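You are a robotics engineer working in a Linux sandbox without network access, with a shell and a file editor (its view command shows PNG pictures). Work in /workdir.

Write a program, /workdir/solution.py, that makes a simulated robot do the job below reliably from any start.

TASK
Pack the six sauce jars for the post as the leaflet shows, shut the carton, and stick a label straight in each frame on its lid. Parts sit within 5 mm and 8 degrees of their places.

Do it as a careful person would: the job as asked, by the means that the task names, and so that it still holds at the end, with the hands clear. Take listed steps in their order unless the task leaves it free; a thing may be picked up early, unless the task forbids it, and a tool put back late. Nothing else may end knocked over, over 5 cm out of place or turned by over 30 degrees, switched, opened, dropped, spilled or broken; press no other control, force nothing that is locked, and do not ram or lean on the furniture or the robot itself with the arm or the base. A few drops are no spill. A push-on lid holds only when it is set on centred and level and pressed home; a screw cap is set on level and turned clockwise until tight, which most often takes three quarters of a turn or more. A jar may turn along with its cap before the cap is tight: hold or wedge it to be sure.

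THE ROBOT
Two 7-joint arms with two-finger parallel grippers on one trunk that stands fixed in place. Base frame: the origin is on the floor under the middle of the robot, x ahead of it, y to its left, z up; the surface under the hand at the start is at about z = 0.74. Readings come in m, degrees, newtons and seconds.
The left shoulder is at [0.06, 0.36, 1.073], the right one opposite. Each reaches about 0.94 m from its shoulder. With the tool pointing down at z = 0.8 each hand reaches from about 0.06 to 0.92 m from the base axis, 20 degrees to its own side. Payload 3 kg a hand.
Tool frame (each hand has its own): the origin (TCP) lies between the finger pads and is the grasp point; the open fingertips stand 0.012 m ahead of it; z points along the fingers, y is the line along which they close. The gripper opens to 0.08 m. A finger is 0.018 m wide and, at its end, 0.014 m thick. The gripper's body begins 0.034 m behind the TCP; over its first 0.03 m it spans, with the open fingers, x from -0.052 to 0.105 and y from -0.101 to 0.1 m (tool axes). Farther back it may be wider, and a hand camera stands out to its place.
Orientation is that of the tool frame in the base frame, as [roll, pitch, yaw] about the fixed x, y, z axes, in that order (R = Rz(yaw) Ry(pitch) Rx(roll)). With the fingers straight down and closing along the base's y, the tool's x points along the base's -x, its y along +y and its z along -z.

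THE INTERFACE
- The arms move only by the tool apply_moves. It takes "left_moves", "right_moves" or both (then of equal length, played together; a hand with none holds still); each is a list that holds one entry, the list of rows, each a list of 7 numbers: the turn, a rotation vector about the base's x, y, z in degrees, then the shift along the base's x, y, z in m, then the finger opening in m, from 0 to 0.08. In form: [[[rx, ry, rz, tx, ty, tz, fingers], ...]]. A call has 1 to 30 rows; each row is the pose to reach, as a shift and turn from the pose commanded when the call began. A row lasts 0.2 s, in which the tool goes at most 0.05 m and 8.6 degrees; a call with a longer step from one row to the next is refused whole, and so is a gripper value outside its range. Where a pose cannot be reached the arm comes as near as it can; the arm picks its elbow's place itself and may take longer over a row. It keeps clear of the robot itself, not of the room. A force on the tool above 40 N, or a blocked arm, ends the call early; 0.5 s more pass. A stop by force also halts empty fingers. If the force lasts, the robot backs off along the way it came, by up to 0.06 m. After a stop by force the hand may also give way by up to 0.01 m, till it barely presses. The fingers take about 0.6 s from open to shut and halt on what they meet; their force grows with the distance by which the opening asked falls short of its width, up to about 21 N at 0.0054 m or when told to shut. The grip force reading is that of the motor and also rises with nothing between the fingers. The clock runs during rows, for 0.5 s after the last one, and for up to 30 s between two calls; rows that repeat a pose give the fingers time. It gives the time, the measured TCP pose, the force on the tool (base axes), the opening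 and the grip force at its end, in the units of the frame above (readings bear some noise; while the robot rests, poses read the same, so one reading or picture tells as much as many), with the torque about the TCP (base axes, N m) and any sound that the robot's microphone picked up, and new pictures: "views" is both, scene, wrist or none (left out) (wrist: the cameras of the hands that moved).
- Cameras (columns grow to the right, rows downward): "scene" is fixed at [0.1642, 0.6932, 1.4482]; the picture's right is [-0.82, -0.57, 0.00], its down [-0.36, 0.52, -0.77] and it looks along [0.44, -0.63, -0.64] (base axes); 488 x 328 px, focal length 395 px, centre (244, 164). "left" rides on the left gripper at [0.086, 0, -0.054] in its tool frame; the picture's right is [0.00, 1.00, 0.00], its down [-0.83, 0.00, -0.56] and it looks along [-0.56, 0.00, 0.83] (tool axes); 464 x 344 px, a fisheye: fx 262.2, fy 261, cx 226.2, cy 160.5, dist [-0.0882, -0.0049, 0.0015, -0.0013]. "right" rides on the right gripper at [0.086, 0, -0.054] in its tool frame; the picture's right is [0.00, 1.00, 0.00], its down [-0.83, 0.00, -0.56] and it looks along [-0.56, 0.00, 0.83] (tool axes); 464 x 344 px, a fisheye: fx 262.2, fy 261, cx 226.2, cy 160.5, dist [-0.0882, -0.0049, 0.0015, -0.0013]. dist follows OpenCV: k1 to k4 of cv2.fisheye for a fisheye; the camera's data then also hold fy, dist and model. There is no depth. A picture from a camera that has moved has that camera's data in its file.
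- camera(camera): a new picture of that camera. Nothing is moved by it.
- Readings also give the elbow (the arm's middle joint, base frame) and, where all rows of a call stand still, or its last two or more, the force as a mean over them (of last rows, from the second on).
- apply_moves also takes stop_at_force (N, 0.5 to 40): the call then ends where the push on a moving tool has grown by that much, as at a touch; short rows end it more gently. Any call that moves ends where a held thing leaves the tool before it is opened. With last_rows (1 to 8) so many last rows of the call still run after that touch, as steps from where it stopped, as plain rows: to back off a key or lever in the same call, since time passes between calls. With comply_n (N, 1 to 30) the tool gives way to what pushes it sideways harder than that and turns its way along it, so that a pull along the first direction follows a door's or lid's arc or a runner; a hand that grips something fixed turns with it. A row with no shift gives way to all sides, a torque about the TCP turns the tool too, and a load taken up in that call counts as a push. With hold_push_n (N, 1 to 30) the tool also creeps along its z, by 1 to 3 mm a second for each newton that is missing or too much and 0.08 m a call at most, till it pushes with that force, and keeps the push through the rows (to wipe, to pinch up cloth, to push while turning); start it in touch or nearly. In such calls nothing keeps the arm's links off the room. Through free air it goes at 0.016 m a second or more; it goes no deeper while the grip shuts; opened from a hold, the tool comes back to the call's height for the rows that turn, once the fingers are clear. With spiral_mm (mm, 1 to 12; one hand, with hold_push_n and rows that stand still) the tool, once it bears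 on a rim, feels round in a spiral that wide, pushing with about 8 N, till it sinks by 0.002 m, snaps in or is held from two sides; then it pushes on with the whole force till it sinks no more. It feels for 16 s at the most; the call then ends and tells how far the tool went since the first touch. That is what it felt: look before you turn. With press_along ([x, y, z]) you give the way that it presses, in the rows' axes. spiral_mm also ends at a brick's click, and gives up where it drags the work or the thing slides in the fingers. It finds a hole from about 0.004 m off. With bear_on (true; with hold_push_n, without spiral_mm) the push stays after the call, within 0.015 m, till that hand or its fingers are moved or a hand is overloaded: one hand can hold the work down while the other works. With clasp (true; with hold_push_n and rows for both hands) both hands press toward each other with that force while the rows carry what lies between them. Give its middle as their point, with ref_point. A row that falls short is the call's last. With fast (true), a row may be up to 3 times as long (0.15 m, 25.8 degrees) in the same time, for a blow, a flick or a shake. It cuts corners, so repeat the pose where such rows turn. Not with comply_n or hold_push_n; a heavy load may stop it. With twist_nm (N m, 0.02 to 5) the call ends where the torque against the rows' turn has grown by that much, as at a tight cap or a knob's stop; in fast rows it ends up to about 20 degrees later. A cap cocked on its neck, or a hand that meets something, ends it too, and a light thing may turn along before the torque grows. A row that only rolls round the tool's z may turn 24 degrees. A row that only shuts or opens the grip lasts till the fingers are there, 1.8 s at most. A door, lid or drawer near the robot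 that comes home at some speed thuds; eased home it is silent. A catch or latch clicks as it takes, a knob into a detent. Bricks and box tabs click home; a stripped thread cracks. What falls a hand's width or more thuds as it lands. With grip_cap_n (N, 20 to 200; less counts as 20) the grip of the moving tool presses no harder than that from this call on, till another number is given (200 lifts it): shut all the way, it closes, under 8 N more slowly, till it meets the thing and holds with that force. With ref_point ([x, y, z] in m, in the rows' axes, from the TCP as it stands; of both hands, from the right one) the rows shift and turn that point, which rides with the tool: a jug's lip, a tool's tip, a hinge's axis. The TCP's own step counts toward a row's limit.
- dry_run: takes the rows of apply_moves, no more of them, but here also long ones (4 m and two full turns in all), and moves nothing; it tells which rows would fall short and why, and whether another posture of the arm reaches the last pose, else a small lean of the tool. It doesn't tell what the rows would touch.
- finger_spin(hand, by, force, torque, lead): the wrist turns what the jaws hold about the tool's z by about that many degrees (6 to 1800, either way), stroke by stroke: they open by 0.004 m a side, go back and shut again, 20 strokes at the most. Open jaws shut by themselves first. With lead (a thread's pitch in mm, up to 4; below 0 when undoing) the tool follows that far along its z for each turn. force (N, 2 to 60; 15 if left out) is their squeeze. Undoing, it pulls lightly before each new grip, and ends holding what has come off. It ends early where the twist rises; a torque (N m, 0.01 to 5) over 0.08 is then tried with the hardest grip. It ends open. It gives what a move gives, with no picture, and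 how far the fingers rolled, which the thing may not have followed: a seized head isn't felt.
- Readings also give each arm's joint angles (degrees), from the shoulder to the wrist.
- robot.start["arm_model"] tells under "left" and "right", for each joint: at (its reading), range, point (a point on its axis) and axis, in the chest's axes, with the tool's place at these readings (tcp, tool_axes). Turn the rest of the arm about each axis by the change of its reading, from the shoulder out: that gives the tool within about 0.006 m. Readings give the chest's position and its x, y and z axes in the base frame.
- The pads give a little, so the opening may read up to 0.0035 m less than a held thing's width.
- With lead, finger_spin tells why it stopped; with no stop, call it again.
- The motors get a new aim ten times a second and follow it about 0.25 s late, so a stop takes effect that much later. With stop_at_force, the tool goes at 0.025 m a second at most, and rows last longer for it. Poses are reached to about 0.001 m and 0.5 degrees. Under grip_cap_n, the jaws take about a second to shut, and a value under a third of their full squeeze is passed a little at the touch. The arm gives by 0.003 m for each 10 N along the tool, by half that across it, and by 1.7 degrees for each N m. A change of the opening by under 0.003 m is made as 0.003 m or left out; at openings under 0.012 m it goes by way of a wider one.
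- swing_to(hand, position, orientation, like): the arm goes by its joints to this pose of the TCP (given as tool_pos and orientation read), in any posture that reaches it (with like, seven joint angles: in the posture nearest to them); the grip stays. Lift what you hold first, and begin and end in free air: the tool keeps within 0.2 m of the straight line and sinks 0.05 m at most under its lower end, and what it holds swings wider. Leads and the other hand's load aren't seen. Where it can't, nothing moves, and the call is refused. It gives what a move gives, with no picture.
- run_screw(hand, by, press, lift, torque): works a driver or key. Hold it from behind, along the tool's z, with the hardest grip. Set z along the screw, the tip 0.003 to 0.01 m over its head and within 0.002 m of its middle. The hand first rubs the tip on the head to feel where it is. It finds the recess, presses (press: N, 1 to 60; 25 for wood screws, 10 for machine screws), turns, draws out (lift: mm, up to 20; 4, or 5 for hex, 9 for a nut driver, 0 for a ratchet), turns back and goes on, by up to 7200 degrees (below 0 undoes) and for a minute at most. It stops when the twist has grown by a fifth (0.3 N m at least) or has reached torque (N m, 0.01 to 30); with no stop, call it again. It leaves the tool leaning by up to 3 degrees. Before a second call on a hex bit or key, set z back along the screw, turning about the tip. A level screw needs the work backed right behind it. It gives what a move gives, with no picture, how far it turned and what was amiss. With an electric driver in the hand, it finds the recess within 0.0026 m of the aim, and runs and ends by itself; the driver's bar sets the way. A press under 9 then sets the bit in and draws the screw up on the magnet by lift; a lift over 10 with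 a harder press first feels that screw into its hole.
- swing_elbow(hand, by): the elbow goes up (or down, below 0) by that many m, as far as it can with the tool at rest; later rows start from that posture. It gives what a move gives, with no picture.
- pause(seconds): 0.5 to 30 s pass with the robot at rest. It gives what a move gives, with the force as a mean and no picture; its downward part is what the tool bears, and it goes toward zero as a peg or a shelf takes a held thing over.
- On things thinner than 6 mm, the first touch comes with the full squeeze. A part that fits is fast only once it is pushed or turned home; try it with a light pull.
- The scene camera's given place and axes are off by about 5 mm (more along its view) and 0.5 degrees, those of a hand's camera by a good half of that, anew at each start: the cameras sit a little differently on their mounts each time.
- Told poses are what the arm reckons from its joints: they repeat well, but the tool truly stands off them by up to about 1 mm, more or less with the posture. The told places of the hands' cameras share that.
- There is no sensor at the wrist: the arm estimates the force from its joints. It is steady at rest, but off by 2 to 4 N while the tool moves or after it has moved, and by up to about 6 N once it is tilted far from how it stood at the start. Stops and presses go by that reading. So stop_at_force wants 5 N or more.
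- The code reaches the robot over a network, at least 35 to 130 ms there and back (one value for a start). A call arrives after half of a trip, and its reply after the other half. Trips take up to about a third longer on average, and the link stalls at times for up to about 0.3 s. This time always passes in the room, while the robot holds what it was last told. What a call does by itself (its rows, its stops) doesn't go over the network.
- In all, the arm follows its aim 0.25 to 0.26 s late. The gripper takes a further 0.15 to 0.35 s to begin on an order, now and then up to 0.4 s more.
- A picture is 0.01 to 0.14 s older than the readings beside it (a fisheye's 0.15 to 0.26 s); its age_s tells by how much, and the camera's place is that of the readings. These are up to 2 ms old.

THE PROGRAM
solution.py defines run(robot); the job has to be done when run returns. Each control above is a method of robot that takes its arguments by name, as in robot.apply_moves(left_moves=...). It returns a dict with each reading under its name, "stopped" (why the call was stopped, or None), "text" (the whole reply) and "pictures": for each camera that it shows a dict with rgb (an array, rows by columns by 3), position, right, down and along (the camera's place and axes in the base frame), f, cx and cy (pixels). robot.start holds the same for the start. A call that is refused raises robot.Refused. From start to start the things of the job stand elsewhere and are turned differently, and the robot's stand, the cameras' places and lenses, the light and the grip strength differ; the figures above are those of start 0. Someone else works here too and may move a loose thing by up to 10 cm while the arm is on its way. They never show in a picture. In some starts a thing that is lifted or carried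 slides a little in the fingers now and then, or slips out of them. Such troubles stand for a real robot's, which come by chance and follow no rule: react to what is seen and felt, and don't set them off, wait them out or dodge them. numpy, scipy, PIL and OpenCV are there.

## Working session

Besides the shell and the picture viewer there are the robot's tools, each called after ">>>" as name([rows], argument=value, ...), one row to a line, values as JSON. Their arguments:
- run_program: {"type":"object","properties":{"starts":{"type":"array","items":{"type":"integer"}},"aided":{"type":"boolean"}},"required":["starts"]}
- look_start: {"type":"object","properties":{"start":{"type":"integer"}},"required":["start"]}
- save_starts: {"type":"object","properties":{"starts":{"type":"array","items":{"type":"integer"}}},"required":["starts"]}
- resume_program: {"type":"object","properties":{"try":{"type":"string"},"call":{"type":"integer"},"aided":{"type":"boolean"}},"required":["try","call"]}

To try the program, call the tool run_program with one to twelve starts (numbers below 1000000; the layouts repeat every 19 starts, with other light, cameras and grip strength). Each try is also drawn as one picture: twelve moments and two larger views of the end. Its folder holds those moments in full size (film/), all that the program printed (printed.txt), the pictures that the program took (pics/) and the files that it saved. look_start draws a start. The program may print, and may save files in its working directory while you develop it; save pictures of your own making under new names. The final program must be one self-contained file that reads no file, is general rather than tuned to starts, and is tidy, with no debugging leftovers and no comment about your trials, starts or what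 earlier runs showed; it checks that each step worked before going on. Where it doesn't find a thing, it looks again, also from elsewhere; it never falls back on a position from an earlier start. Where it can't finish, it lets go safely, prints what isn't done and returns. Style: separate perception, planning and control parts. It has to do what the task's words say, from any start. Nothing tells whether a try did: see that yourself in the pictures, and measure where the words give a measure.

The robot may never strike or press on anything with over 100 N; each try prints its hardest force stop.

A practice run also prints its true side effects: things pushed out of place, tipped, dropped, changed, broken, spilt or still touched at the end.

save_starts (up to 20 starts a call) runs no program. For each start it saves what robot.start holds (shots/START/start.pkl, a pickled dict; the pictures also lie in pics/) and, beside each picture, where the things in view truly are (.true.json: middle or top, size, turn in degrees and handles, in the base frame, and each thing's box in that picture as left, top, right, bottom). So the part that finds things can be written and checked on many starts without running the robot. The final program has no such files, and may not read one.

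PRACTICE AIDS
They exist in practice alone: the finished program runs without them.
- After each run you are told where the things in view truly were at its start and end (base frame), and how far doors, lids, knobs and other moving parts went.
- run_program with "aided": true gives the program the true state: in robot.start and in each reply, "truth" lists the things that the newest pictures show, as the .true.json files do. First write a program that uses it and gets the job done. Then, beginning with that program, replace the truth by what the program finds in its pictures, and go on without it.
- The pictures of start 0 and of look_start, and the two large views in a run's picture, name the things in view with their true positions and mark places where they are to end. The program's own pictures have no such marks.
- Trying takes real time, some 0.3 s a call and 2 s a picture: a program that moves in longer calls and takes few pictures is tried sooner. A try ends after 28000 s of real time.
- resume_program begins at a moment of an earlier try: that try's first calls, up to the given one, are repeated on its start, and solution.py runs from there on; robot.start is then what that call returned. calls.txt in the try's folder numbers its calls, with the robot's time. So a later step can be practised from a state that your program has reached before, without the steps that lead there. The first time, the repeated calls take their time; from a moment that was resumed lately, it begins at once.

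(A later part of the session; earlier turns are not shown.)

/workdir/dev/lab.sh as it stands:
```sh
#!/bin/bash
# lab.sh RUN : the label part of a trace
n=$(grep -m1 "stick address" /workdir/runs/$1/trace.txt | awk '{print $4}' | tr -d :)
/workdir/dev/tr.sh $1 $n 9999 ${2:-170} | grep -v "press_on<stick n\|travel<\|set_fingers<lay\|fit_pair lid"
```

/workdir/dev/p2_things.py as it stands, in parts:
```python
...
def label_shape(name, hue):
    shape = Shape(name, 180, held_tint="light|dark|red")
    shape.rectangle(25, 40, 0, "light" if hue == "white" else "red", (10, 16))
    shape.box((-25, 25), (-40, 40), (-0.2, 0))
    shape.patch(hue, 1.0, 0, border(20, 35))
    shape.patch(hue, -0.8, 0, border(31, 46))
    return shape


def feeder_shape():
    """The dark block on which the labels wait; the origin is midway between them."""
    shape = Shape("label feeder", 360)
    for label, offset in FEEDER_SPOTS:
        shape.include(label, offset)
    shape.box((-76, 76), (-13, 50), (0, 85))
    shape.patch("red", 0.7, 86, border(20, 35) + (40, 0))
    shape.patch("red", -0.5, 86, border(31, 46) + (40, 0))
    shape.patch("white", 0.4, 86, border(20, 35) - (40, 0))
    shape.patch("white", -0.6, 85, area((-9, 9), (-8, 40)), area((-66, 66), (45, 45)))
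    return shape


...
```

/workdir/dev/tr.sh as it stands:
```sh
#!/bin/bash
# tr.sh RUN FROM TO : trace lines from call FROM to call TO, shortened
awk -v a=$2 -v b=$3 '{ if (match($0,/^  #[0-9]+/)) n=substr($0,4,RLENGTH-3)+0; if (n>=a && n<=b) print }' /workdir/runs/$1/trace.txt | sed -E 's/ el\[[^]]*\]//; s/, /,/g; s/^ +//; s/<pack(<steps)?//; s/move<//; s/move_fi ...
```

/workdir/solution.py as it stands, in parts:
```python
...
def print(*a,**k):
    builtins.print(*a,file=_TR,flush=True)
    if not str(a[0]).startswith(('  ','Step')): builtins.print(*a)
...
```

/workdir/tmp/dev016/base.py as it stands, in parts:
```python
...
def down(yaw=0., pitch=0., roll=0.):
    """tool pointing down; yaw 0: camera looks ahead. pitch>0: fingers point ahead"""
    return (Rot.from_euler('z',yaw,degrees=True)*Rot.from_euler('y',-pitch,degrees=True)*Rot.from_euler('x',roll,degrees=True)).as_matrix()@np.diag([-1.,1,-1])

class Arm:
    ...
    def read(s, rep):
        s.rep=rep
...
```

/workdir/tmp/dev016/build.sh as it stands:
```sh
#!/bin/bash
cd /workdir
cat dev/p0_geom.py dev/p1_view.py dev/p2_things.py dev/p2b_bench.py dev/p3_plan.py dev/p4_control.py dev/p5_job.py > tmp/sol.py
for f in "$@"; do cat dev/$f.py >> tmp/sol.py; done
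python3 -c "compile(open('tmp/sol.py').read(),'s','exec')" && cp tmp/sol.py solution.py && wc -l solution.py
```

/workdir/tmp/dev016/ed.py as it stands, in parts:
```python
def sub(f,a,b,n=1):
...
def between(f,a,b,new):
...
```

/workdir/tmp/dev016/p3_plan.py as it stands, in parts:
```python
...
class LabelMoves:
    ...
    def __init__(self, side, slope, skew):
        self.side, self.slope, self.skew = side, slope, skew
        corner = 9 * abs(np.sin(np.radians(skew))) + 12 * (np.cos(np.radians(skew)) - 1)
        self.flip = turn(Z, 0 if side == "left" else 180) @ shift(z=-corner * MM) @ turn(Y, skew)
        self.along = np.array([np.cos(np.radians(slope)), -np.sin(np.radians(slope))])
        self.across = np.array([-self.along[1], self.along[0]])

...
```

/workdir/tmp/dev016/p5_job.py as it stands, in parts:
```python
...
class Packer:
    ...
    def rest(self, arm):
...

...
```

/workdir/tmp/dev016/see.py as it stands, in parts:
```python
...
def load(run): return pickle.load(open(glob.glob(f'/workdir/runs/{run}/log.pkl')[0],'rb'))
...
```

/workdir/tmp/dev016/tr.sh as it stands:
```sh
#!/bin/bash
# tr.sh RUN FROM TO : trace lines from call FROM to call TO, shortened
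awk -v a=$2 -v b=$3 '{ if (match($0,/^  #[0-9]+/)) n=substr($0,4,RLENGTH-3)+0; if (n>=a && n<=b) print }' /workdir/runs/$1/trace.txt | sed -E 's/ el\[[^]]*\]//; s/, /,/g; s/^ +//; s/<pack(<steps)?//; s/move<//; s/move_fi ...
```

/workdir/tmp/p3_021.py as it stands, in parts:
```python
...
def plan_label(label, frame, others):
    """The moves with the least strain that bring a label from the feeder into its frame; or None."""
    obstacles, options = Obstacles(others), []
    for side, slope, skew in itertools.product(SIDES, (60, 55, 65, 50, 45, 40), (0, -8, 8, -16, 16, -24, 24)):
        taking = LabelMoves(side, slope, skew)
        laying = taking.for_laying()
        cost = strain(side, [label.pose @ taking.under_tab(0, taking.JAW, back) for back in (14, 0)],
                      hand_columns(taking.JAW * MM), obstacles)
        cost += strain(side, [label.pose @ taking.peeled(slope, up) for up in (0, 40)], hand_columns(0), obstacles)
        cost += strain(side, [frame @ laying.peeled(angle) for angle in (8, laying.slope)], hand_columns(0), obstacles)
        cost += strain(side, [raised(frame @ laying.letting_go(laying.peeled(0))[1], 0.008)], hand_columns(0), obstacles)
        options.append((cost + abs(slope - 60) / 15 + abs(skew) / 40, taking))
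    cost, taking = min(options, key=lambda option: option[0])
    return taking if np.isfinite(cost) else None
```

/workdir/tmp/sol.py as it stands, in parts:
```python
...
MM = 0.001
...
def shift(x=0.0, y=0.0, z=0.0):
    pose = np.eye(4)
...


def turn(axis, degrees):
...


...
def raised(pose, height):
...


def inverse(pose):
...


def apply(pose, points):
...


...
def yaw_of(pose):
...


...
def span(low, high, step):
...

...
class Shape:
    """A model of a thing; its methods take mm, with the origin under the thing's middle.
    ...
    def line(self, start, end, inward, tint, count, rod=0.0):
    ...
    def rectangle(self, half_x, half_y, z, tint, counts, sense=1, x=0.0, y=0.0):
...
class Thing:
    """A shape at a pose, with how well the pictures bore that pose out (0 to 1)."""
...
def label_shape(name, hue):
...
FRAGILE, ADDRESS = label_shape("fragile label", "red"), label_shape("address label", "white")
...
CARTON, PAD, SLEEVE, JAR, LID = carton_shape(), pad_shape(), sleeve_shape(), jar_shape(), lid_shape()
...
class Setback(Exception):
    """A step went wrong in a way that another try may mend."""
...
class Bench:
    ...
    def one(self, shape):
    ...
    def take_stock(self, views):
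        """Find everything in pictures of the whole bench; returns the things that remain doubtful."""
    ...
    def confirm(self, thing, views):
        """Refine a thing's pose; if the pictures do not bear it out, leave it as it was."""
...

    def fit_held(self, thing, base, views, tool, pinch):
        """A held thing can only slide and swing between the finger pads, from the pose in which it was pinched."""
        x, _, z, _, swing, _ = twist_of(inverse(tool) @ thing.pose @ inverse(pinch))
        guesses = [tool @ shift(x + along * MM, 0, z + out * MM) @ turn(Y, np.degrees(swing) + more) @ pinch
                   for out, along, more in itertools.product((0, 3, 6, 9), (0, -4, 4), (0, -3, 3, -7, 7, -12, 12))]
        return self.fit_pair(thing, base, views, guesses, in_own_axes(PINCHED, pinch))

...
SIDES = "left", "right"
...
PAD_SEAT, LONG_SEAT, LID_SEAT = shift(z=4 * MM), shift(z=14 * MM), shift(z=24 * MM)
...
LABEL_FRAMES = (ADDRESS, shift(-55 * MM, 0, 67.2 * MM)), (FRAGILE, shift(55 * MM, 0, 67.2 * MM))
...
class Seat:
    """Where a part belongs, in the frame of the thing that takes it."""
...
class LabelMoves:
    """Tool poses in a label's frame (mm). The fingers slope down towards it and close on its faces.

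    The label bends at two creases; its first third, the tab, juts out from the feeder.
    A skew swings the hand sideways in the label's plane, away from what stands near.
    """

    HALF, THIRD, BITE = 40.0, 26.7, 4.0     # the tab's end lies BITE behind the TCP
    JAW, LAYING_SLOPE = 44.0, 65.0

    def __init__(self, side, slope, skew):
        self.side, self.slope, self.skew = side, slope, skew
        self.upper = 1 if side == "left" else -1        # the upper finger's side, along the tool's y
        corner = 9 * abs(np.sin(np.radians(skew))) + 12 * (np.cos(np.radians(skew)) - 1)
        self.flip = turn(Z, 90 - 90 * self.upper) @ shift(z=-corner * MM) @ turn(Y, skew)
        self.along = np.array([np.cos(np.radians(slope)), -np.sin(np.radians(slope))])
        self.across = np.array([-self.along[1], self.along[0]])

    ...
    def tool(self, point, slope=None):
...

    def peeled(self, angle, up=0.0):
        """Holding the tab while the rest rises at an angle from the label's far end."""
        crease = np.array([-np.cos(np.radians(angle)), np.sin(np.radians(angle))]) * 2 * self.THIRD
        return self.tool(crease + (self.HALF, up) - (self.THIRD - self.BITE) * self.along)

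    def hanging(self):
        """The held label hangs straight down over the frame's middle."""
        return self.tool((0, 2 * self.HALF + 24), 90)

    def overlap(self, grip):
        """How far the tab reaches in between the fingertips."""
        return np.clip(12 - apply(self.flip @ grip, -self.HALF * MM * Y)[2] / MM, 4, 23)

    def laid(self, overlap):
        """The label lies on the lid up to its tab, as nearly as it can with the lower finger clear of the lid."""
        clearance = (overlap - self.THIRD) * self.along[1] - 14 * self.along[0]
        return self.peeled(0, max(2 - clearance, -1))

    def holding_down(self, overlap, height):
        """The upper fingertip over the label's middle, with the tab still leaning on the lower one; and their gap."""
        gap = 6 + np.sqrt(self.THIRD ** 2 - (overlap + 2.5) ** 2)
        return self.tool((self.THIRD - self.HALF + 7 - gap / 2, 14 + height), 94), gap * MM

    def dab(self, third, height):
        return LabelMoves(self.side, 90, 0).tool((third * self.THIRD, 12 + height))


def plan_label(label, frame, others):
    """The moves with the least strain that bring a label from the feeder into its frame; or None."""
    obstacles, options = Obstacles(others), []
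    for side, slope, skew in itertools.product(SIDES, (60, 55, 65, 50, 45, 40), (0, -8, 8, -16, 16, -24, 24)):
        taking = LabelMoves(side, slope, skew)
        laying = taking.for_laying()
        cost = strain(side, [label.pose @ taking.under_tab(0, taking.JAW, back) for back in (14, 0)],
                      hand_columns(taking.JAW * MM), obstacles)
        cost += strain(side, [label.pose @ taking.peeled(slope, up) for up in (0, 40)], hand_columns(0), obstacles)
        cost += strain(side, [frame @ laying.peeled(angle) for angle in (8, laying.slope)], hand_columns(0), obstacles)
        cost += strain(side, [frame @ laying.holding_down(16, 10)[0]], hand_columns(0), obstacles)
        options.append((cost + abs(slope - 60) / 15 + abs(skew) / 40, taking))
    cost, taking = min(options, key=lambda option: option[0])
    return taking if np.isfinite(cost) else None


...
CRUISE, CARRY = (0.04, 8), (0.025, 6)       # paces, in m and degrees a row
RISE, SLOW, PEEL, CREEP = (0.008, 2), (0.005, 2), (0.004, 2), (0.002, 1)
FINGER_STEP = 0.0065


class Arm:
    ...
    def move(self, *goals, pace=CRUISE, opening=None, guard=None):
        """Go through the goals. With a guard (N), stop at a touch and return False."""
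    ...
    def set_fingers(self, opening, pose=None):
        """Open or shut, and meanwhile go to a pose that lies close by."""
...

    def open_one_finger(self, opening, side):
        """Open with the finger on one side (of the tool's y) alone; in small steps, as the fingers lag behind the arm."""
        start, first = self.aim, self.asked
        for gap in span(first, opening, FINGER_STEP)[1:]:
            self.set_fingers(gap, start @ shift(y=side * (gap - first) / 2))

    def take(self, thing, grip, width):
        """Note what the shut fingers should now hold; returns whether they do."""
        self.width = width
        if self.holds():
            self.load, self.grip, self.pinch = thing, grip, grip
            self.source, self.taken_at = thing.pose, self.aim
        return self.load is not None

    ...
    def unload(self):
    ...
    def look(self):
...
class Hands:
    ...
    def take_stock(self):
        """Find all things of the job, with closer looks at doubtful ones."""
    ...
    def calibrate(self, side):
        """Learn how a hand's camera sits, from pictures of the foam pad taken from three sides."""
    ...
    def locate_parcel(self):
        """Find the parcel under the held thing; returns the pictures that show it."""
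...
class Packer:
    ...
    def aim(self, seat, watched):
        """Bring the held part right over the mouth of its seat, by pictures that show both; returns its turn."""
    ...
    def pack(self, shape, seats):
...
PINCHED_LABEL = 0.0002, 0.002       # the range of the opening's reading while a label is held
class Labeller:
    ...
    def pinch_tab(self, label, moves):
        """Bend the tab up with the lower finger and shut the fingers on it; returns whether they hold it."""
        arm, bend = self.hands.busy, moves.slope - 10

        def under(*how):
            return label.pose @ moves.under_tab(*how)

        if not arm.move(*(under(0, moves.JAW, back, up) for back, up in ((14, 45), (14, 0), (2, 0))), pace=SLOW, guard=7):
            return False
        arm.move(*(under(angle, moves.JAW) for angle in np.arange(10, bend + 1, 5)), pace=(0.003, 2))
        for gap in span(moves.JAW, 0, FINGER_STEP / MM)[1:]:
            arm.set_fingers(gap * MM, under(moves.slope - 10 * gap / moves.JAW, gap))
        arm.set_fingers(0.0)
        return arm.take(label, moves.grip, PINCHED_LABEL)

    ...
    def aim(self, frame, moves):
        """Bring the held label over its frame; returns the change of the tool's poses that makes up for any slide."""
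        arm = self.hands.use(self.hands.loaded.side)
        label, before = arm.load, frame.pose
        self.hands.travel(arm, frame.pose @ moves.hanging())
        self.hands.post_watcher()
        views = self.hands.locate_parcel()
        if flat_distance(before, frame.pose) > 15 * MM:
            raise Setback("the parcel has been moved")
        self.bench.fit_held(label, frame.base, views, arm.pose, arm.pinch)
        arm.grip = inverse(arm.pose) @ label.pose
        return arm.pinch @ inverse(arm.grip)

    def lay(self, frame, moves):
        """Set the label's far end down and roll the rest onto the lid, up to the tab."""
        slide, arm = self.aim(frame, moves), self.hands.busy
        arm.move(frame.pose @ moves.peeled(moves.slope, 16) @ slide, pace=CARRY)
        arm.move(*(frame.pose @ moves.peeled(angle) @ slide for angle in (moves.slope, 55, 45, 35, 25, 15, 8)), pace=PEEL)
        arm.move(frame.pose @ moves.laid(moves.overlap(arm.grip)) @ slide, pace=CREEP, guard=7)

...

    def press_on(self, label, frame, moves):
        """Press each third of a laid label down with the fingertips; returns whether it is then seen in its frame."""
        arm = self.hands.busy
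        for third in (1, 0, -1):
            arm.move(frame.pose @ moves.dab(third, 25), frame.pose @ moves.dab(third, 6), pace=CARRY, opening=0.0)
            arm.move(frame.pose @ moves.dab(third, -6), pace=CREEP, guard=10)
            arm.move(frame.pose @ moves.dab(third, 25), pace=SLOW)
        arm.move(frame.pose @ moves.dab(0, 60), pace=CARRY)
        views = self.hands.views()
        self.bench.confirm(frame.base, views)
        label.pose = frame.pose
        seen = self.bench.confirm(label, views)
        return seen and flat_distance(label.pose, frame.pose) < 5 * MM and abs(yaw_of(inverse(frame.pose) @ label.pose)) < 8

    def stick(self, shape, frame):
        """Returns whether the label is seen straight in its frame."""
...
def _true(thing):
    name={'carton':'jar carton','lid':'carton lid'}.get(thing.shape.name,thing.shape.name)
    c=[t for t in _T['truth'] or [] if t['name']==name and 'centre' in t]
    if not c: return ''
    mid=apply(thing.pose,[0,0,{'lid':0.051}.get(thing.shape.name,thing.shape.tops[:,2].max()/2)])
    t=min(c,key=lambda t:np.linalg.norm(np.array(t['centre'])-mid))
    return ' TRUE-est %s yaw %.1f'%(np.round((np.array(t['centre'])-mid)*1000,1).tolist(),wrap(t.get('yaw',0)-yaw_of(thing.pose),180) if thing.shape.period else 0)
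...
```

```bash
cd /workdir; for r in 019_start2 019_start8 021_start25 021_start23; do echo == $r; dev/lab.sh $r 150 | grep -E "slide|lay<|confirm (add|frag)" | cut -c1-150| head -24; done; grep -c "'truth'" runs/021_start22/solution.py; python3 - <<'EOF'
import pickle
for r in ('021_start22','019_start2'):
    L=pickle.load(open(f'/workdir/runs/{r}/log.pkl','rb')); print(r,len(L),[ (e[0][:12],[t['name'] for t in e[7] or []]) for e in L[-8:]])
EOF
```

```text
== 019_start2
confirm address label -> True sup 1.00/52 [875.1 421.1 826.0 | 0 0 -106.3] moved [-0.2 1.5 0 | 0 0 0]
slide address label [-0.1 0 -0.3 | 0.1 2.5 -0.1]
#48 t98.1 l lay<stick n27 [640.8 410.9 835.0 | 155.0 2.4 87.6] e[0.4,-0.2,0] F[1.5,0.4,1.1] op0.0004 gf43.2 
#49 PIC 22 l lay<stick
#50 t101.2 l lay<stick n14 [640.4 411.6 827.4 | 155.0 2.4 87.6] e[0.5,0.4,3.9] F[0.3,-1.0,0.8] op0.0004 gf43.3 ["stopped in row 12 (left hand): the fo
#51 PIC 23 l lay<stick
#52 t102.0 l lay<stick n1 [640.4 411.7 827.6 | 155.0 2.4 87.6] e[0,0.1,0.2] F[0.4,-0.8,0.7] op0.0004 gf43.0 
#53 PIC 24 l lay<stick
#54 t103.3 l lay<stick n3 [645.7 411.4 832.5 | 154.8 2.2 87.6] e[-1.0,-0.1,0.1] F[0.3,-1.1,-0.2] op0.0144 gf0.1 
#55 PIC 25 l lay<stick
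#56 t105.5 l lay<stick n8 [636.8 411.8 835.9 | 154.8 2.2 87.6] e[0.1,0.1,-0.5] F[2.5,0.2,-0.6] op0.0144 gf0.0 
#57 PIC 26 l lay<stick
#58 t109.6 l lay<stick n17 [616.6 412.4 877.6 | 154.8 2.2 87.6] e[-0.2,0.3,0.2] F[1.4,0.6,-2.2] op0.0144 gf0.0 
#59 PIC 27 l lay<stick
confirm fragile label -> True sup 1.00/52 [852.7 344.2 826.0 | 0 0 -106.3] moved [-0.1 1.6 0 | 0 0 0]
slide fragile label [-2.4 0 8.3 | 0 -1.4 -0.1]
#96 t181.3 l lay<stick n25 [600.3 316.3 845.8 | 154.7 13.2 66.7] e[0.3,-0.4,2.0] F[0,0.3,6.7] op0.0011 gf43.0 
#97 PIC 40 l lay<stick
#98 t182.4 l lay<stick n15 [601.3 316.6 846.5 | 154.4 13.0 66.8] e[1.8,-0.3,14.1] F[2.6,0.8,0.6] op0.0011 gf42.8 ["stopped in row 2 (left hand): the f
#99 PIC 41 l lay<stick
#100 t183.3 l lay<stick n1 [601.3 316.8 846.3 | 154.4 13.1 66.8] e[0,0.2,-0.2] F[2.9,0,0.5] op0.0009 gf42.6 
#101 PIC 42 l lay<stick
#102 t184.6 l lay<stick n3 [606.6 315.1 851.4 | 154.4 13.1 66.8] e[-0.8,0.3,-0.1] F[1.6,0,-0.1] op0.0139 gf0.9 
#103 PIC 43 l lay<stick
== 019_start8
confirm address label -> True sup 1.00/52 [899.4 430.8 826.0 | 0 0 -70.6] moved [-0.5 2.7 0 | 0 0 -0.2]
slide address label [0.6 0 -0.9 | 0 0.3 -0.1]
#48 t98.2 l lay<stick n27 [672.4 396.4 834.6 | 155.1 0.4 81.2] e[0.2,0,0.2] F[1.4,-0.1,1.9] op0.0004 gf35.7 
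#49 PIC 22 l lay<stick
#50 t101.7 l lay<stick n14 [672.3 396.9 823.9 | 155.0 0.4 81.2] e[0.6,0.4,0.9] F[2.5,3.1,4.8] op0.0004 gf34.9 
#51 PIC 23 l lay<stick
#52 t102.7 l lay<stick n1 [672.2 396.9 823.8 | 155.0 0.4 81.2] e[0.3,0.3,0.5] F[2.6,2.9,4.9] op0.0004 gf35.0 
#53 PIC 24 l lay<stick
#54 t104.0 l lay<stick n3 [678.4 395.8 829.1 | 155.1 0.4 80.9] e[-0.2,-0.1,0.2] F[0.1,1.1,-0.1] op0.0146 gf0.1 
#55 PIC 25 l lay<stick
#56 t106.4 l lay<stick n8 [668.9 397.1 832.6 | 155.1 0.4 80.9] e[0.2,-0.4,-0.3] F[1.9,1.3,0.9] op0.0144 gf0.0 
#57 PIC 26 l lay<stick
#58 t110.6 l lay<stick n17 [648.8 400.7 873.0 | 155.0 0.4 81.4] e[-0.1,0.2,-0.9] F[0.1,1.3,-1.8] op0.0146 gf0.5 
#59 PIC 27 l lay<stick
confirm address label -> False sup 0.42/86 [694.2 393.6 807.2 | 0 0 -98.7] moved [0 0.0 0 | 0 0.0 0]
confirm address label -> False sup 0.45/92 [694.2 393.6 807.2 | 0 0 -98.7] moved [0 0.0 0 | 0 0.0 0]
confirm fragile label -> True sup 1.00/52 [926.3 355.3 826.0 | 0 0.0 -70.6] moved [-0.3 2.7 0 | 0 0 -0.2]
slide fragile label [-3.5 0 8.6 | 0 5.7 -0.1]
#113 t206.9 l lay<stick n28 [684.4 315.9 843.0 | 154.6 4.9 70.5] e[0,0.1,0.3] F[1.8,1.5,0.9] op0.0004 gf35.3 
#114 PIC 44 l lay<stick
#115 t210.4 l lay<stick n14 [683.5 316.0 830.9 | 154.6 4.9 70.5] e[-0.4,0,-0.3] F[1.3,1.8,2.2] op0.0004 gf34.7 
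#116 PIC 45 l lay<stick
#117 t211.4 l lay<stick n1 [683.5 316.1 831.0 | 154.6 4.9 70.5] e[-0.3,0.1,-0.1] F[1.5,1.8,2.2] op0.0004 gf35.1 
#118 PIC 46 l lay<stick
== 021_start25
confirm address label -> True sup 1.00/52 [773.1 268.4 826.0 | 0 0 -84.4] moved [-1.6 4.2 0 | 0 0 -0.1]
slide address label [-0.4 0 0.4 | 0 -0.1 0]
#354 t785.1 l lay<stick n7 [639.2 18.3 916.8 | 155.1 0.3 70.0] e[0.1,-0.2,0.2] F[0.4,0.3,1.4] op0.0004 gf41.1 
#355 t790.5 l lay<stick n24 [611.1 29.0 859.4 | 154.8 0 70.0] e[0.5,0,-0.2] F[-0.3,0.7,1.6] op0.0004 gf41.0 
#356 t793.8 l lay<stick n17 [610.6 28.8 851.6 | 154.5 0.1 70.0] e[0.4,-0.3,6.4] F[0.1,0,1.6] op0.0004 gf40.9 ["stopped in row 13 (left hand): the forc
#357 t794.6 l lay<stick n1 [610.7 28.8 851.6 | 154.9 -0.3 69.9] e[0.1,0,0.0] F[0.9,0.3,1.5] op0.0004 gf41.3 
#358 t795.9 l lay<stick n3 [613.6 27.5 854.1 | 154.9 -0.3 69.9] e[-0.4,-0.1,0.3] F[-0.2,0.7,0.2] op0.0088 gf0.0 
#359 t797.5 l lay<stick n3 [620.9 25.5 857.8 | 154.5 0 70.0] e[-0.8,0.8,0.2] F[-0.4,0.1,1.2] op0.0258 gf0.1 
#360 t803.7 l lay<stick n28 [611.7 28.1 845.1 | 180 0.2 69.9] e[0,-0.1,0.1] F[0.7,0.7,0.5] op0.0258 gf0.1 
#362 t808.4 l lay<stick n14 [611.8 28.1 934.7 | 180 0.2 69.9] e[0.1,0,-0.4] F[-1.1,0,0.2] op0.0598 gf0.1 
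confirm address label -> True sup 0.98/62 [631.4 21.7 831.2 | 0 0 -109.5] moved [-0.4 -0.4 0 | 0 0 0.5]
confirm fragile label -> True sup 1.00/52 [782.0 189.0 826.0 | 0 0 -84.4] moved [-1.7 5.2 0 | 0 0 -0.1]
slide fragile label [-0.4 0.1 -4.8 | 0.1 0.8 -0.2]
#390 t865.9 l lay<stick n7 [603.0 -84.6 911.8 | 154.9 0.7 69.7] e[-0.1,0.5,0] F[1.2,1.2,2.8] op0.0004 gf41.4 
#391 t871.3 l lay<stick n24 [574.4 -75.4 854.6 | 154.9 0.7 69.7] e[-0.2,-0.7,-0.2] F[1.1,-0.1,2.3] op0.0004 gf41.0 
#392 t874.7 l lay<stick n17 [574.1 -74.8 847.9 | 154.9 0.7 69.7] e[0,-0.3,7.5] F[1.4,1.0,2.5] op0.0004 gf40.9 ["stopped in row 14 (left hand): the for
#393 t875.5 l lay<stick n1 [574.1 -74.8 847.8 | 154.9 0.7 69.4] e[0,0.0,-0.1] F[1.2,0.8,2.6] op0.0004 gf40.8 
#394 t876.9 l lay<stick n3 [576.9 -76.2 849.9 | 155.0 0.7 69.4] e[-0.6,-0.2,-0.2] F[-0.5,1.1,2.1] op0.0088 gf0.1 
#395 t878.3 l lay<stick n3 [584.7 -78.8 853.6 | 155.2 0.7 69.4] e[-0.5,0,-0.3] F[-1.1,0.4,2.5] op0.026 gf0.0 
#396 t884.5 l lay<stick n28 [577.6 -76.8 844.2 | 180 0 70.0] e[-0.2,-0.6,-0.8] F[0.7,0.6,2.9] op0.0258 gf0.1 
#398 t889.2 l lay<stick n14 [577.6 -76.4 934.0 | 180 0 70.0] e[-0.2,0.1,-0.7] F[0.7,1.3,0.2] op0.0598 gf0.1 
confirm fragile label -> True sup 1.00/104 [592.7 -82.1 831.2 | 0 0 -109.8] moved [-1.7 1.9 0 | 0 0 0.8]
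== 021_start23
confirm address label -> True sup 1.00/52 [803.1 299.5 826.0 | 0 0 -70.3] moved [-1.7 3.9 0 | 0 0 -0.8]
slide address label [-1.9 0 -7.2 | 0 1.4 -0.1]
#351 t824.3 l lay<stick n7 [620.8 64.0 909.5 | 154.7 1.1 90.3] e[0.3,0.9,-0.1] F[1.0,-0.9,0.5] op0.0003 gf27.8 
#352 t829.6 l lay<stick n23 [590.4 62.3 853.1 | 154.7 1.0 90.3] e[0.2,-0.3,0.5] F[0.1,0.8,0.6] op0.0003 gf27.8 
#353 t832.1 l lay<stick n17 [589.9 62.3 848.0 | 154.9 1.2 90.3] e[0.2,-0.3,9.8] F[1.2,0.9,3.5] op0.0003 gf28.0 ["stopped in row 10 (left hand): the fo
#354 t833.0 l lay<stick n1 [589.9 62.3 848.0 | 154.9 1.2 90.3] e[0,0.0,0] F[1.0,0.4,3.7] op0.0003 gf28.0 
#355 t834.9 l lay<stick n3 [593.7 62.7 849.8 | 155.2 1.1 90.3] e[0.2,0.3,-0.4] F[-0.3,1.0,1.7] op0.008 gf0.0 
#356 t836.6 l lay<stick n3 [601.4 62.1 853.3 | 155.3 1.1 90.3] e[-0.3,-0.4,-0.7] F[-3.0,0.4,1.2] op0.0262 gf0.3 
#357 t838.3 l lay<stick n28 [600.4 62.2 852.2 | 159.1 1.0 90.0] e[7.9,1.3,7.2] F[-1.2,0,2.2] op0.0262 gf0.0 ["stopped in row 6 (left hand): the force 
#359 t843.2 l lay<stick n14 [601.5 61.8 941.7 | 159.8 1.0 90.1] e[0.2,-0.3,-1.8] F[-0.4,0.5,-0.1] op0.0602 gf0.0 
confirm address label -> True sup 0.98/64 [607.6 60.9 831.2 | 0 0 -89.5] moved [1.5 5.9 0 | 0 0 -2.4]
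confirm address label -> True sup 0.98/64 [607.5 61.0 831.2 | 0 0 -89.5] moved [1.6 5.9 0 | 0 0 -2.3]
confirm fragile label -> True sup 1.00/52 [830.5 224.5 826.0 | 0 0 -70.2] moved [-1.9 3.5 0 | 0 0 -0.6]
slide fragile label [-1.1 0 -0.6 | 0 0.4 0]
#399 t922.6 l lay<stick n7 [615.4 -46.0 915.6 | 154.8 0.3 92.7] e[-0.1,0.2,0] F[-0.1,-1.0,1.3] op0.0003 gf27.0 
#400 t927.8 l lay<stick n23 [585.3 -47.6 858.5 | 154.9 0.2 92.7] e[0,0.1,-0.2] F[0,1.2,1.2] op0.0003 gf27.1 
#401 t931.1 l lay<stick n17 [584.3 -47.5 850.9 | 154.8 0.2 92.7] e[-0.4,0.2,6.7] F[0.9,0.5,0.9] op0.0003 gf26.9 ["stopped in row 13 (left hand): the f
#402 t931.9 l lay<stick n1 [585.0 -47.3 851.2 | 154.9 0.2 92.7] e[0.7,0.2,0.3] F[0.5,-0.9,1.0] op0.0003 gf26.7 
#403 t933.5 l lay<stick n3 [588.2 -48.0 853.2 | 154.9 0.3 92.7] e[0.3,-0.7,0.1] F[0.1,0.8,-1.1] op0.0088 gf0.1 
#404 t935.2 l lay<stick n3 [596.9 -46.9 856.8 | 154.9 0.2 92.7] e[0.8,0,-0.1] F[0.1,0.1,0.1] op0.0259 gf0.5 
#405 t941.4 l lay<stick n28 [587.5 -49.1 845.3 | 180 0.3 92.8] e[0.6,-0.4,0.3] F[-0.5,1.4,1.0] op0.0259 gf0.2 
#407 t946.3 l lay<stick n14 [587.5 -48.9 935.0 | 180 0.3 92.8] e[0.3,0,-0.2] F[-0.5,-0.4,-0.2] op0.0598 gf0.1 
confirm fragile label -> True sup 1.00/104 [607.0 -47.3 831.2 | 0 0 -88.0] moved [-0.8 0.5 0 | 0 0.0 -0.4]
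5
021_start22 127 [('views<press_', ['jar carton', 'foam pad', 'short divider', 'short divider', 'net sleeve', 'sauce jar', 'net sleeve', 'sauce jar', 'net sleeve', 'sauce jar', 'net sleeve', 'sauce jar', 'net sleeve', 'sauce jar', 'net sleeve', 'sauce jar']), ('watch<views<', ['jar carton', 'foam pad', 'short divider', 'short divider', 'net sleeve', 'sauce jar', 'net sleeve', 'sauce jar', 'net sleeve', 'sauce jar', 'net sleeve', 'sauce jar', 'net sleeve', 'sauce jar', 'net sleeve', 'sauce jar']), ('locate<appro', ['jar carton', 'foam pad', 'short divider', 'short divider', 'net sleeve', 'sauce jar', 'net sleeve', 'sauce jar', 'net sleeve', 'sauce jar', 'net sleeve', 'sauce jar', 'net sleeve', 'sauce jar', 'net sleeve', 'sauce jar']), ('locate<appro', ['jar carton', 'foam pad', 'short divider', 'short divider', 'net sleeve', 'sauce jar', 'net sleeve', 'sauce jar', 'net sleeve', 'sauce jar', 'net sleeve', 'sauce jar', 'net sleeve', 'sauce jar', 'net sleeve', 'sauce jar']), ('views<locate', ['jar carton', 'foam pad', 'short divider', 'short divider', 'net sleeve', 'sauce jar', 'net sleeve', 'sauce jar', 'net sleeve', 'sauce jar', 'net sleeve', 'sauce jar', 'net sleeve', 'sauce jar', 'net sleeve', 'sauce jar']), ('watch<views<', ['jar carton', 'foam pad', 'short divider', 'short divider', 'net sleeve', 'sauce jar', 'net sleeve', 'sauce jar', 'net sleeve', 'sauce jar', 'net sleeve', 'sauce jar', 'net sleeve', 'sauce jar', 'net sleeve', 'sauce jar']), ('views<press_', ['jar carton', 'foam pad', 'short divider', 'short divider', 'net sleeve', 'sauce jar', 'net sleeve', 'sauce jar', 'net sleeve', 'sauce jar', 'net sleeve', 'sauce jar', 'net sleeve', 'sauce jar', 'net sleeve', 'sauce jar']), ('watch<views<', ['jar carton', 'foam pad', 'short divider', 'short divider', 'net sleeve',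 'sauce jar', 'net sleeve', 'sauce jar', 'net sleeve', 'sauce jar', 'net sleeve', 'sauce jar', 'net sleeve', 'sauce jar', 'net sleeve', 'sauce jar'])]
019_start2 50 [('move<lay<sti', ['jar carton', 'foam pad', 'long divider', 'short divider', 'short divider', 'net sleeve', 'sauce jar', 'net sleeve', 'sauce jar', 'net sleeve', 'sauce jar', 'net sleeve', 'sauce jar', 'net sleeve', 'sauce jar', 'net sleeve']), ('move_fingers', ['jar carton', 'foam pad', 'long divider', 'short divider', 'short divider', 'net sleeve', 'sauce jar', 'net sleeve', 'sauce jar', 'net sleeve', 'sauce jar', 'net sleeve', 'sauce jar', 'net sleeve', 'sauce jar', 'net sleeve']), ('move<lay<sti', ['jar carton', 'foam pad', 'long divider', 'short divider', 'short divider', 'net sleeve', 'sauce jar', 'net sleeve', 'sauce jar', 'net sleeve', 'sauce jar', 'net sleeve', 'sauce jar', 'net sleeve', 'sauce jar', 'net sleeve']), ('move<lay<sti', ['jar carton', 'foam pad', 'long divider', 'short divider', 'short divider', 'net sleeve', 'sauce jar', 'net sleeve', 'sauce jar', 'net sleeve', 'sauce jar', 'net sleeve', 'sauce jar', 'net sleeve', 'sauce jar', 'net sleeve']), ('views<press_', ['jar carton', 'foam pad', 'long divider', 'short divider', 'short divider', 'net sleeve', 'sauce jar', 'net sleeve', 'sauce jar', 'net sleeve', 'sauce jar', 'net sleeve', 'sauce jar', 'net sleeve', 'sauce jar', 'net sleeve']), ('watch<views<', ['jar carton', 'foam pad', 'long divider', 'short divider', 'short divider', 'net sleeve', 'sauce jar', 'net sleeve', 'sauce jar', 'net sleeve', 'sauce jar', 'net sleeve', 'sauce jar', 'net sleeve', 'sauce jar', 'net sleeve']), ('views<press_', ['jar carton', 'foam pad', 'long divider', 'short divider', 'short divider', 'net sleeve', 'sauce jar', 'net sleeve', 'sauce jar', 'net sleeve', 'sauce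 jar', 'net sleeve', 'sauce jar', 'net sleeve', 'sauce jar', 'net sleeve']), ('watch<views<', ['jar carton', 'foam pad', 'long divider', 'short divider', 'short divider', 'net sleeve', 'sauce jar', 'net sleeve', 'sauce jar', 'net sleeve', 'sauce jar', 'net sleeve', 'sauce jar', 'net sleeve', 'sauce jar', 'net sleeve'])]
```

```bash
cd /workdir; cat > tmp/e.py <<'EOF'
exec(open('dev/ed.py').read())
sub(T,'''    shape.rectangle(25, 40, 0, "light" if hue == "white" else "red", (10, 16))''','''    shape.rectangle(25, 40, 0, "light" if hue == "white" else "red", (20, 16))''')
sub(T,'''def feeder_shape():''','''def label_end_shape():
    """The far third of either label, which is the first to lie on the lid."""
    shape = Shape("label's end", 360)
    shape.line((-25, 40, 0), (25, 40, 0), -Y, "light|red", 24)
    for side in (-1, 1):
        shape.line((side * 25, 16, 0), (side * 25, 40, 0), -side * X, "light|red", 10)
    return shape


def feeder_shape():''')
sub(B,'''    def fit_held(self, thing, base, views, tool, pinch):''','''    def fit_held(self, thing, base, views, tool, pinch, slides=(0, 3, 6, 9)):''')
sub(B,'''itertools.product((0, 3, 6, 9), (0, -4, 4)''','''itertools.product(slides, (0, -4, 4)''')
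sub(P,'''HALF, THIRD, BITE = 40.0, 26.7, 4.0     # the tab's end lies BITE behind the TCP
    JAW, LAYING_SLOPE = 44.0, 65.0
''','''HALF, THIRD, BITE = 40.0, 26.7, 2.5     # the tab's end lies BITE behind the TCP
    JAW, PARTED, HOVER = 44.0, 26.0, 1.8
    LAYING_SLOPE = 70.0
''')
sub(P,'''        self.upper = 1 if side == "left" else -1        # the upper finger's side, along the tool's y
''','')
sub(P,'turn(Z, 90 - 90 * self.upper)','turn(Z, 0 if side == "left" else 180)')
between(P,'    def peeled(self, angle, up=0.0):','    def dab(self','''    def peeled(self, angle, up=0.0):
        """Holding the tab while the middle third rises at an angle; the far crease bends half as much as the near one."""
        angles = np.radians([angle, max(angle - (self.slope - angle) / 2, 0)])
        crease = self.THIRD * np.array([-np.cos(angles).sum(), np.sin(angles).sum()]) + (self.HALF, up)
        return self.tool(crease - (self.THIRD - self.BITE) * self.along)

    def hanging(self):
        """The held label hangs straight down over the frame's middle."""
        return self.tool((0, 2 * self.HALF + 12), 90)

    def fingertips(self, pose):
        return apply(pose @ inverse(self.flip), 12 * MM * Z) / MM

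    def laid(self, slide):
        """The label is pressed down up to its tab, as far as that leaves the lower finger clear of the lid."""
        clearance = self.fingertips(self.peeled(0) @ slide)[2] - 14 * self.along[0]
        return self.peeled(np.degrees(max(self.HOVER - clearance, -4) / self.THIRD))

    def letting_go(self, pressed):
        """Poses that free the tab from the lower finger, to which it sticks, without lifting the rest.

        The fingers part a little, with the lower one staying at the tab. Then the hand rocks upright
        and sinks, till one fingertip hovers over the label and the other, behind it, has bent the tab down.
        """
        aside, _, height = self.fingertips(pressed)
        overlap = np.clip(self.THIRD + height / self.along[1], 8, 22)
        behind = np.sqrt((self.THIRD + 1) ** 2 - (overlap + self.HOVER) ** 2)
        parted = [shift(0, *(gap / 2 * self.across + (0, 0.5)) * MM) @ pressed for gap in (8, self.PARTED)]
        rocked = self.tool((self.THIRD - self.HALF - behind + self.PARTED / 2, 12 + self.HOVER), 90)
        return parted, shift(aside * MM) @ rocked

''')
sub(P,'''[frame @ laying.peeled(angle) for angle in (8, laying.slope)]''','''[frame @ laying.peeled(angle) for angle in (15, laying.slope)]''')
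sub(P,'''[frame @ laying.holding_down(16, 10)[0]]''','''[raised(frame @ laying.letting_go(laying.peeled(0))[1], 0.008)]''')
between(C,'    def open_one_finger','    def take(','')
sub(C,'FINGER_STEP = 0.0065\n','')
sub(J,'span(moves.JAW, 0, FINGER_STEP / MM)[1:]','np.linspace(moves.JAW, 0, 8)[1:]')
sub(J,'self.bench.fit_held(label, frame.base, views, arm.pose, arm.pinch)','self.bench.fit_held(label, frame.base, views, arm.pose, arm.pinch, (0, -4, -8, 4, 8))')
between(J,'    def lay(self, frame, moves):','    def press_on(','''    def miss(self, frame):
        """How a label that is being laid lies in its frame, or None if it is not seen there."""
        views = [self.hands.busy.look()]
        if self.bench.confirm(frame.base, views):
            end = Thing(LABEL_END, frame.pose)
            if self.bench.confirm(end, views):
                return inverse(frame.pose) @ end.pose
        return None

    def lay(self, frame, moves):
        """Set the label's far end down and roll the rest onto the lid, up to the tab; again if it lies badly."""
        slide, arm, target = self.aim(frame, moves), self.hands.busy, frame
        roll = [moves.peeled(moves.slope, 16)] + [moves.peeled(angle) for angle in np.arange(moves.slope, 14, -7)]
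        for last in (False, False, True):
            path = [target.pose @ pose @ slide for pose in roll]
            arm.move(path[0], pace=CARRY)
            arm.move(*path[1:], pace=PEEL)
            arm.move(target.pose @ moves.laid(slide) @ slide, pace=(0.001, 1), guard=7)
            miss = self.miss(frame)
            if last or (miss is not None and np.linalg.norm(miss[:2, 3]) < 2.5 * MM and abs(yaw_of(miss)) < 4):
                return
            arm.move(*reversed(path), pace=PEEL)
            self.hands.locate_parcel()
            if miss is not None:
                target = Seat(frame.base, target.offset @ inverse(miss))

    def let_go(self, frame, moves):
        arm = self.hands.busy
        label, (parted, rocked) = arm.load, moves.letting_go(inverse(frame.pose) @ arm.pose)
        arm.unload()
        arm.move(arm.aim)
        for pose, gap in zip(parted, (8, moves.PARTED)):
            arm.set_fingers(gap * MM, frame.pose @ pose)
        arm.move(frame.pose @ rocked, pace=CREEP, guard=7)
        arm.set_fingers(0.06)
        arm.move(raised(arm.aim, 0.09), pace=RISE)
        arm.set_fingers(0.0)
        if arm.take(label, arm.pinch, PINCHED_LABEL):
            raise Setback(f"the {label.shape.name} stuck to the fingers")

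''')
EOF
cat dev/ed.py; python3 tmp/e.py; tail -14 dev/p2_things.py; grep -n "span(" dev/p*.py
```

```text
def sub(f,a,b,n=1):
    s=open(f).read(); assert s.count(a)>=1,(f,a)
    if n==1: assert s.count(a)==1,(f,a,s.count(a))
    open(f,'w').write(s.replace(a,b))
G='dev/p0_geom.py'; V='dev/p1_view.py'; T='dev/p2_things.py'; B='dev/p2b_bench.py'; P='dev/p3_plan.py'; C='dev/p4_control.py'; J='dev/p5_job.py'

def between(f,a,b,new):
    s=open(f).read(); assert s.count(a)==1,(f,a,s.count(a)); i=s.index(a); j=s.index(b,i) if b else len(s); open(f,'w').write(s[:i]+new+s[j:])
        shape.patch("brown", 0.25, up * rise, area((left, right), (up * back,) * 2))
    shape.patch("red", 0.25, 50 * rise, area((118, 134), (50 * back,) * 2))
    shape.patch("brown", -0.6, 50 * rise, *(area(xs, (50 * back,) * 2) for xs in ((-195, -160), (-45, 40), (160, 195))))
    sheet = area((-212, 212), (0, 310), 8)
    shape.top(sheet * (1, back), sheet[:, 1] * rise + 4)
    return shape


LONG, SHORT = divider_shape("long divider", 92), divider_shape("short divider", 61)
FRAGILE, ADDRESS = label_shape("fragile label", "red"), label_shape("address label", "white")
RACK_SLOTS = (LONG, (0, 42, 7)), (SHORT, (0, 0, 7)), (SHORT, (0, -42, 7))
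FEEDER_SPOTS = (FRAGILE, (40, 0, 86)), (ADDRESS, (-40, 0, 86))
CARTON, PAD, SLEEVE, JAR, LID = carton_shape(), pad_shape(), sleeve_shape(), jar_shape(), lid_shape()
RACK, FEEDER, LEAFLET = rack_shape(), feeder_shape(), leaflet_shape()
dev/p1_view.py:145:def span(low, high, step):
dev/p1_view.py:155:    return np.array(list(itertools.product(span(*x_range, step), span(*y_range, step))))
```

```bash
cd /workdir; python3 - <<'EOF'
exec(open('dev/ed.py').read())
sub(T,'''FRAGILE, ADDRESS = label_shape("fragile label", "red"), label_shape("address label", "white")''','''FRAGILE, ADDRESS, LABEL_END = label_shape("fragile label", "red"), label_shape("address label", "white"), label_end_shape()''')
sub('dev/tail.py','''    c=[t for t in _T['truth'] or [] if t['name']==name and 'centre' in t]''','''    c=[t for t in _T['truth'] or [] if t['name']==name and 'centre' in t and len(thing.shape.tops)]''')
EOF
cat > dev/xl.py <<'EOF'


def leaflet_steps(hands, flaws):
    bench, packer, labeller = hands.bench, Packer(hands), Labeller(hands)
    yield "finding the things"
    hands.take_stock()
    for side in reversed(SIDES):
        hands.calibrate(side)
    yield "the lid"
    packer.pack(LID, [Seat(bench.parcel, LID_SEAT)])
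    for shape, offset in LABEL_FRAMES:
        yield f"the {shape.name}"
        if not labeller.stick(shape, Seat(bench.parcel, offset)):
            flaws.append(f"the {shape.name} is not seen straight in its frame")
EOF
dev/build.sh tail xl && python3 - <<'EOF'
import sys; sys.argv=['x']
exec(open('/workdir/tmp/sol.py').read().split('# ---- development logging')[0])
m=LabelMoves('left',70,0)
for a in (70,56,42,28,21,10,0): print(a,np.round(m.peeled(a)[:3,3]*1000,1))
for z in (-9,-7,0,8):
    s=inverse(shift(z=z*MM)); p=m.laid(s)@s; print(z,np.round(p[:3,3]*1000,1),m.fingertips(p), np.round(m.letting_go(p)[1][:3,3]*1000,1))
EOF
```

```text
2035 solution.py
70 [ 0.  13.5 72.9]
56 [ 0.  -0.7 65. ]
42 [  0.  -11.7  53.1]
28 [  0.  -18.4  38.5]
21 [  0.  -19.9  32.3]
10 [  0.  -21.3  27.4]
0 [  0.  -21.7  22.7]
-9 [  0.  -18.4  17.9] [  0.         -14.25464711   6.57755335] [  0.  -17.8  13.8]
-7 [  0.  -19.2  17.9] [  0.         -15.12428347   6.58712981] [  0.  -17.8  13.8]
0 [  0.  -21.4  18.8] [  0.         -17.27358026   7.47919576] [  0.  -18.9  13.8]
8 [  0.  -24.1  26.3] [  0.         -20.0097414   14.99673673] [  0.  -25.   13.8]
```

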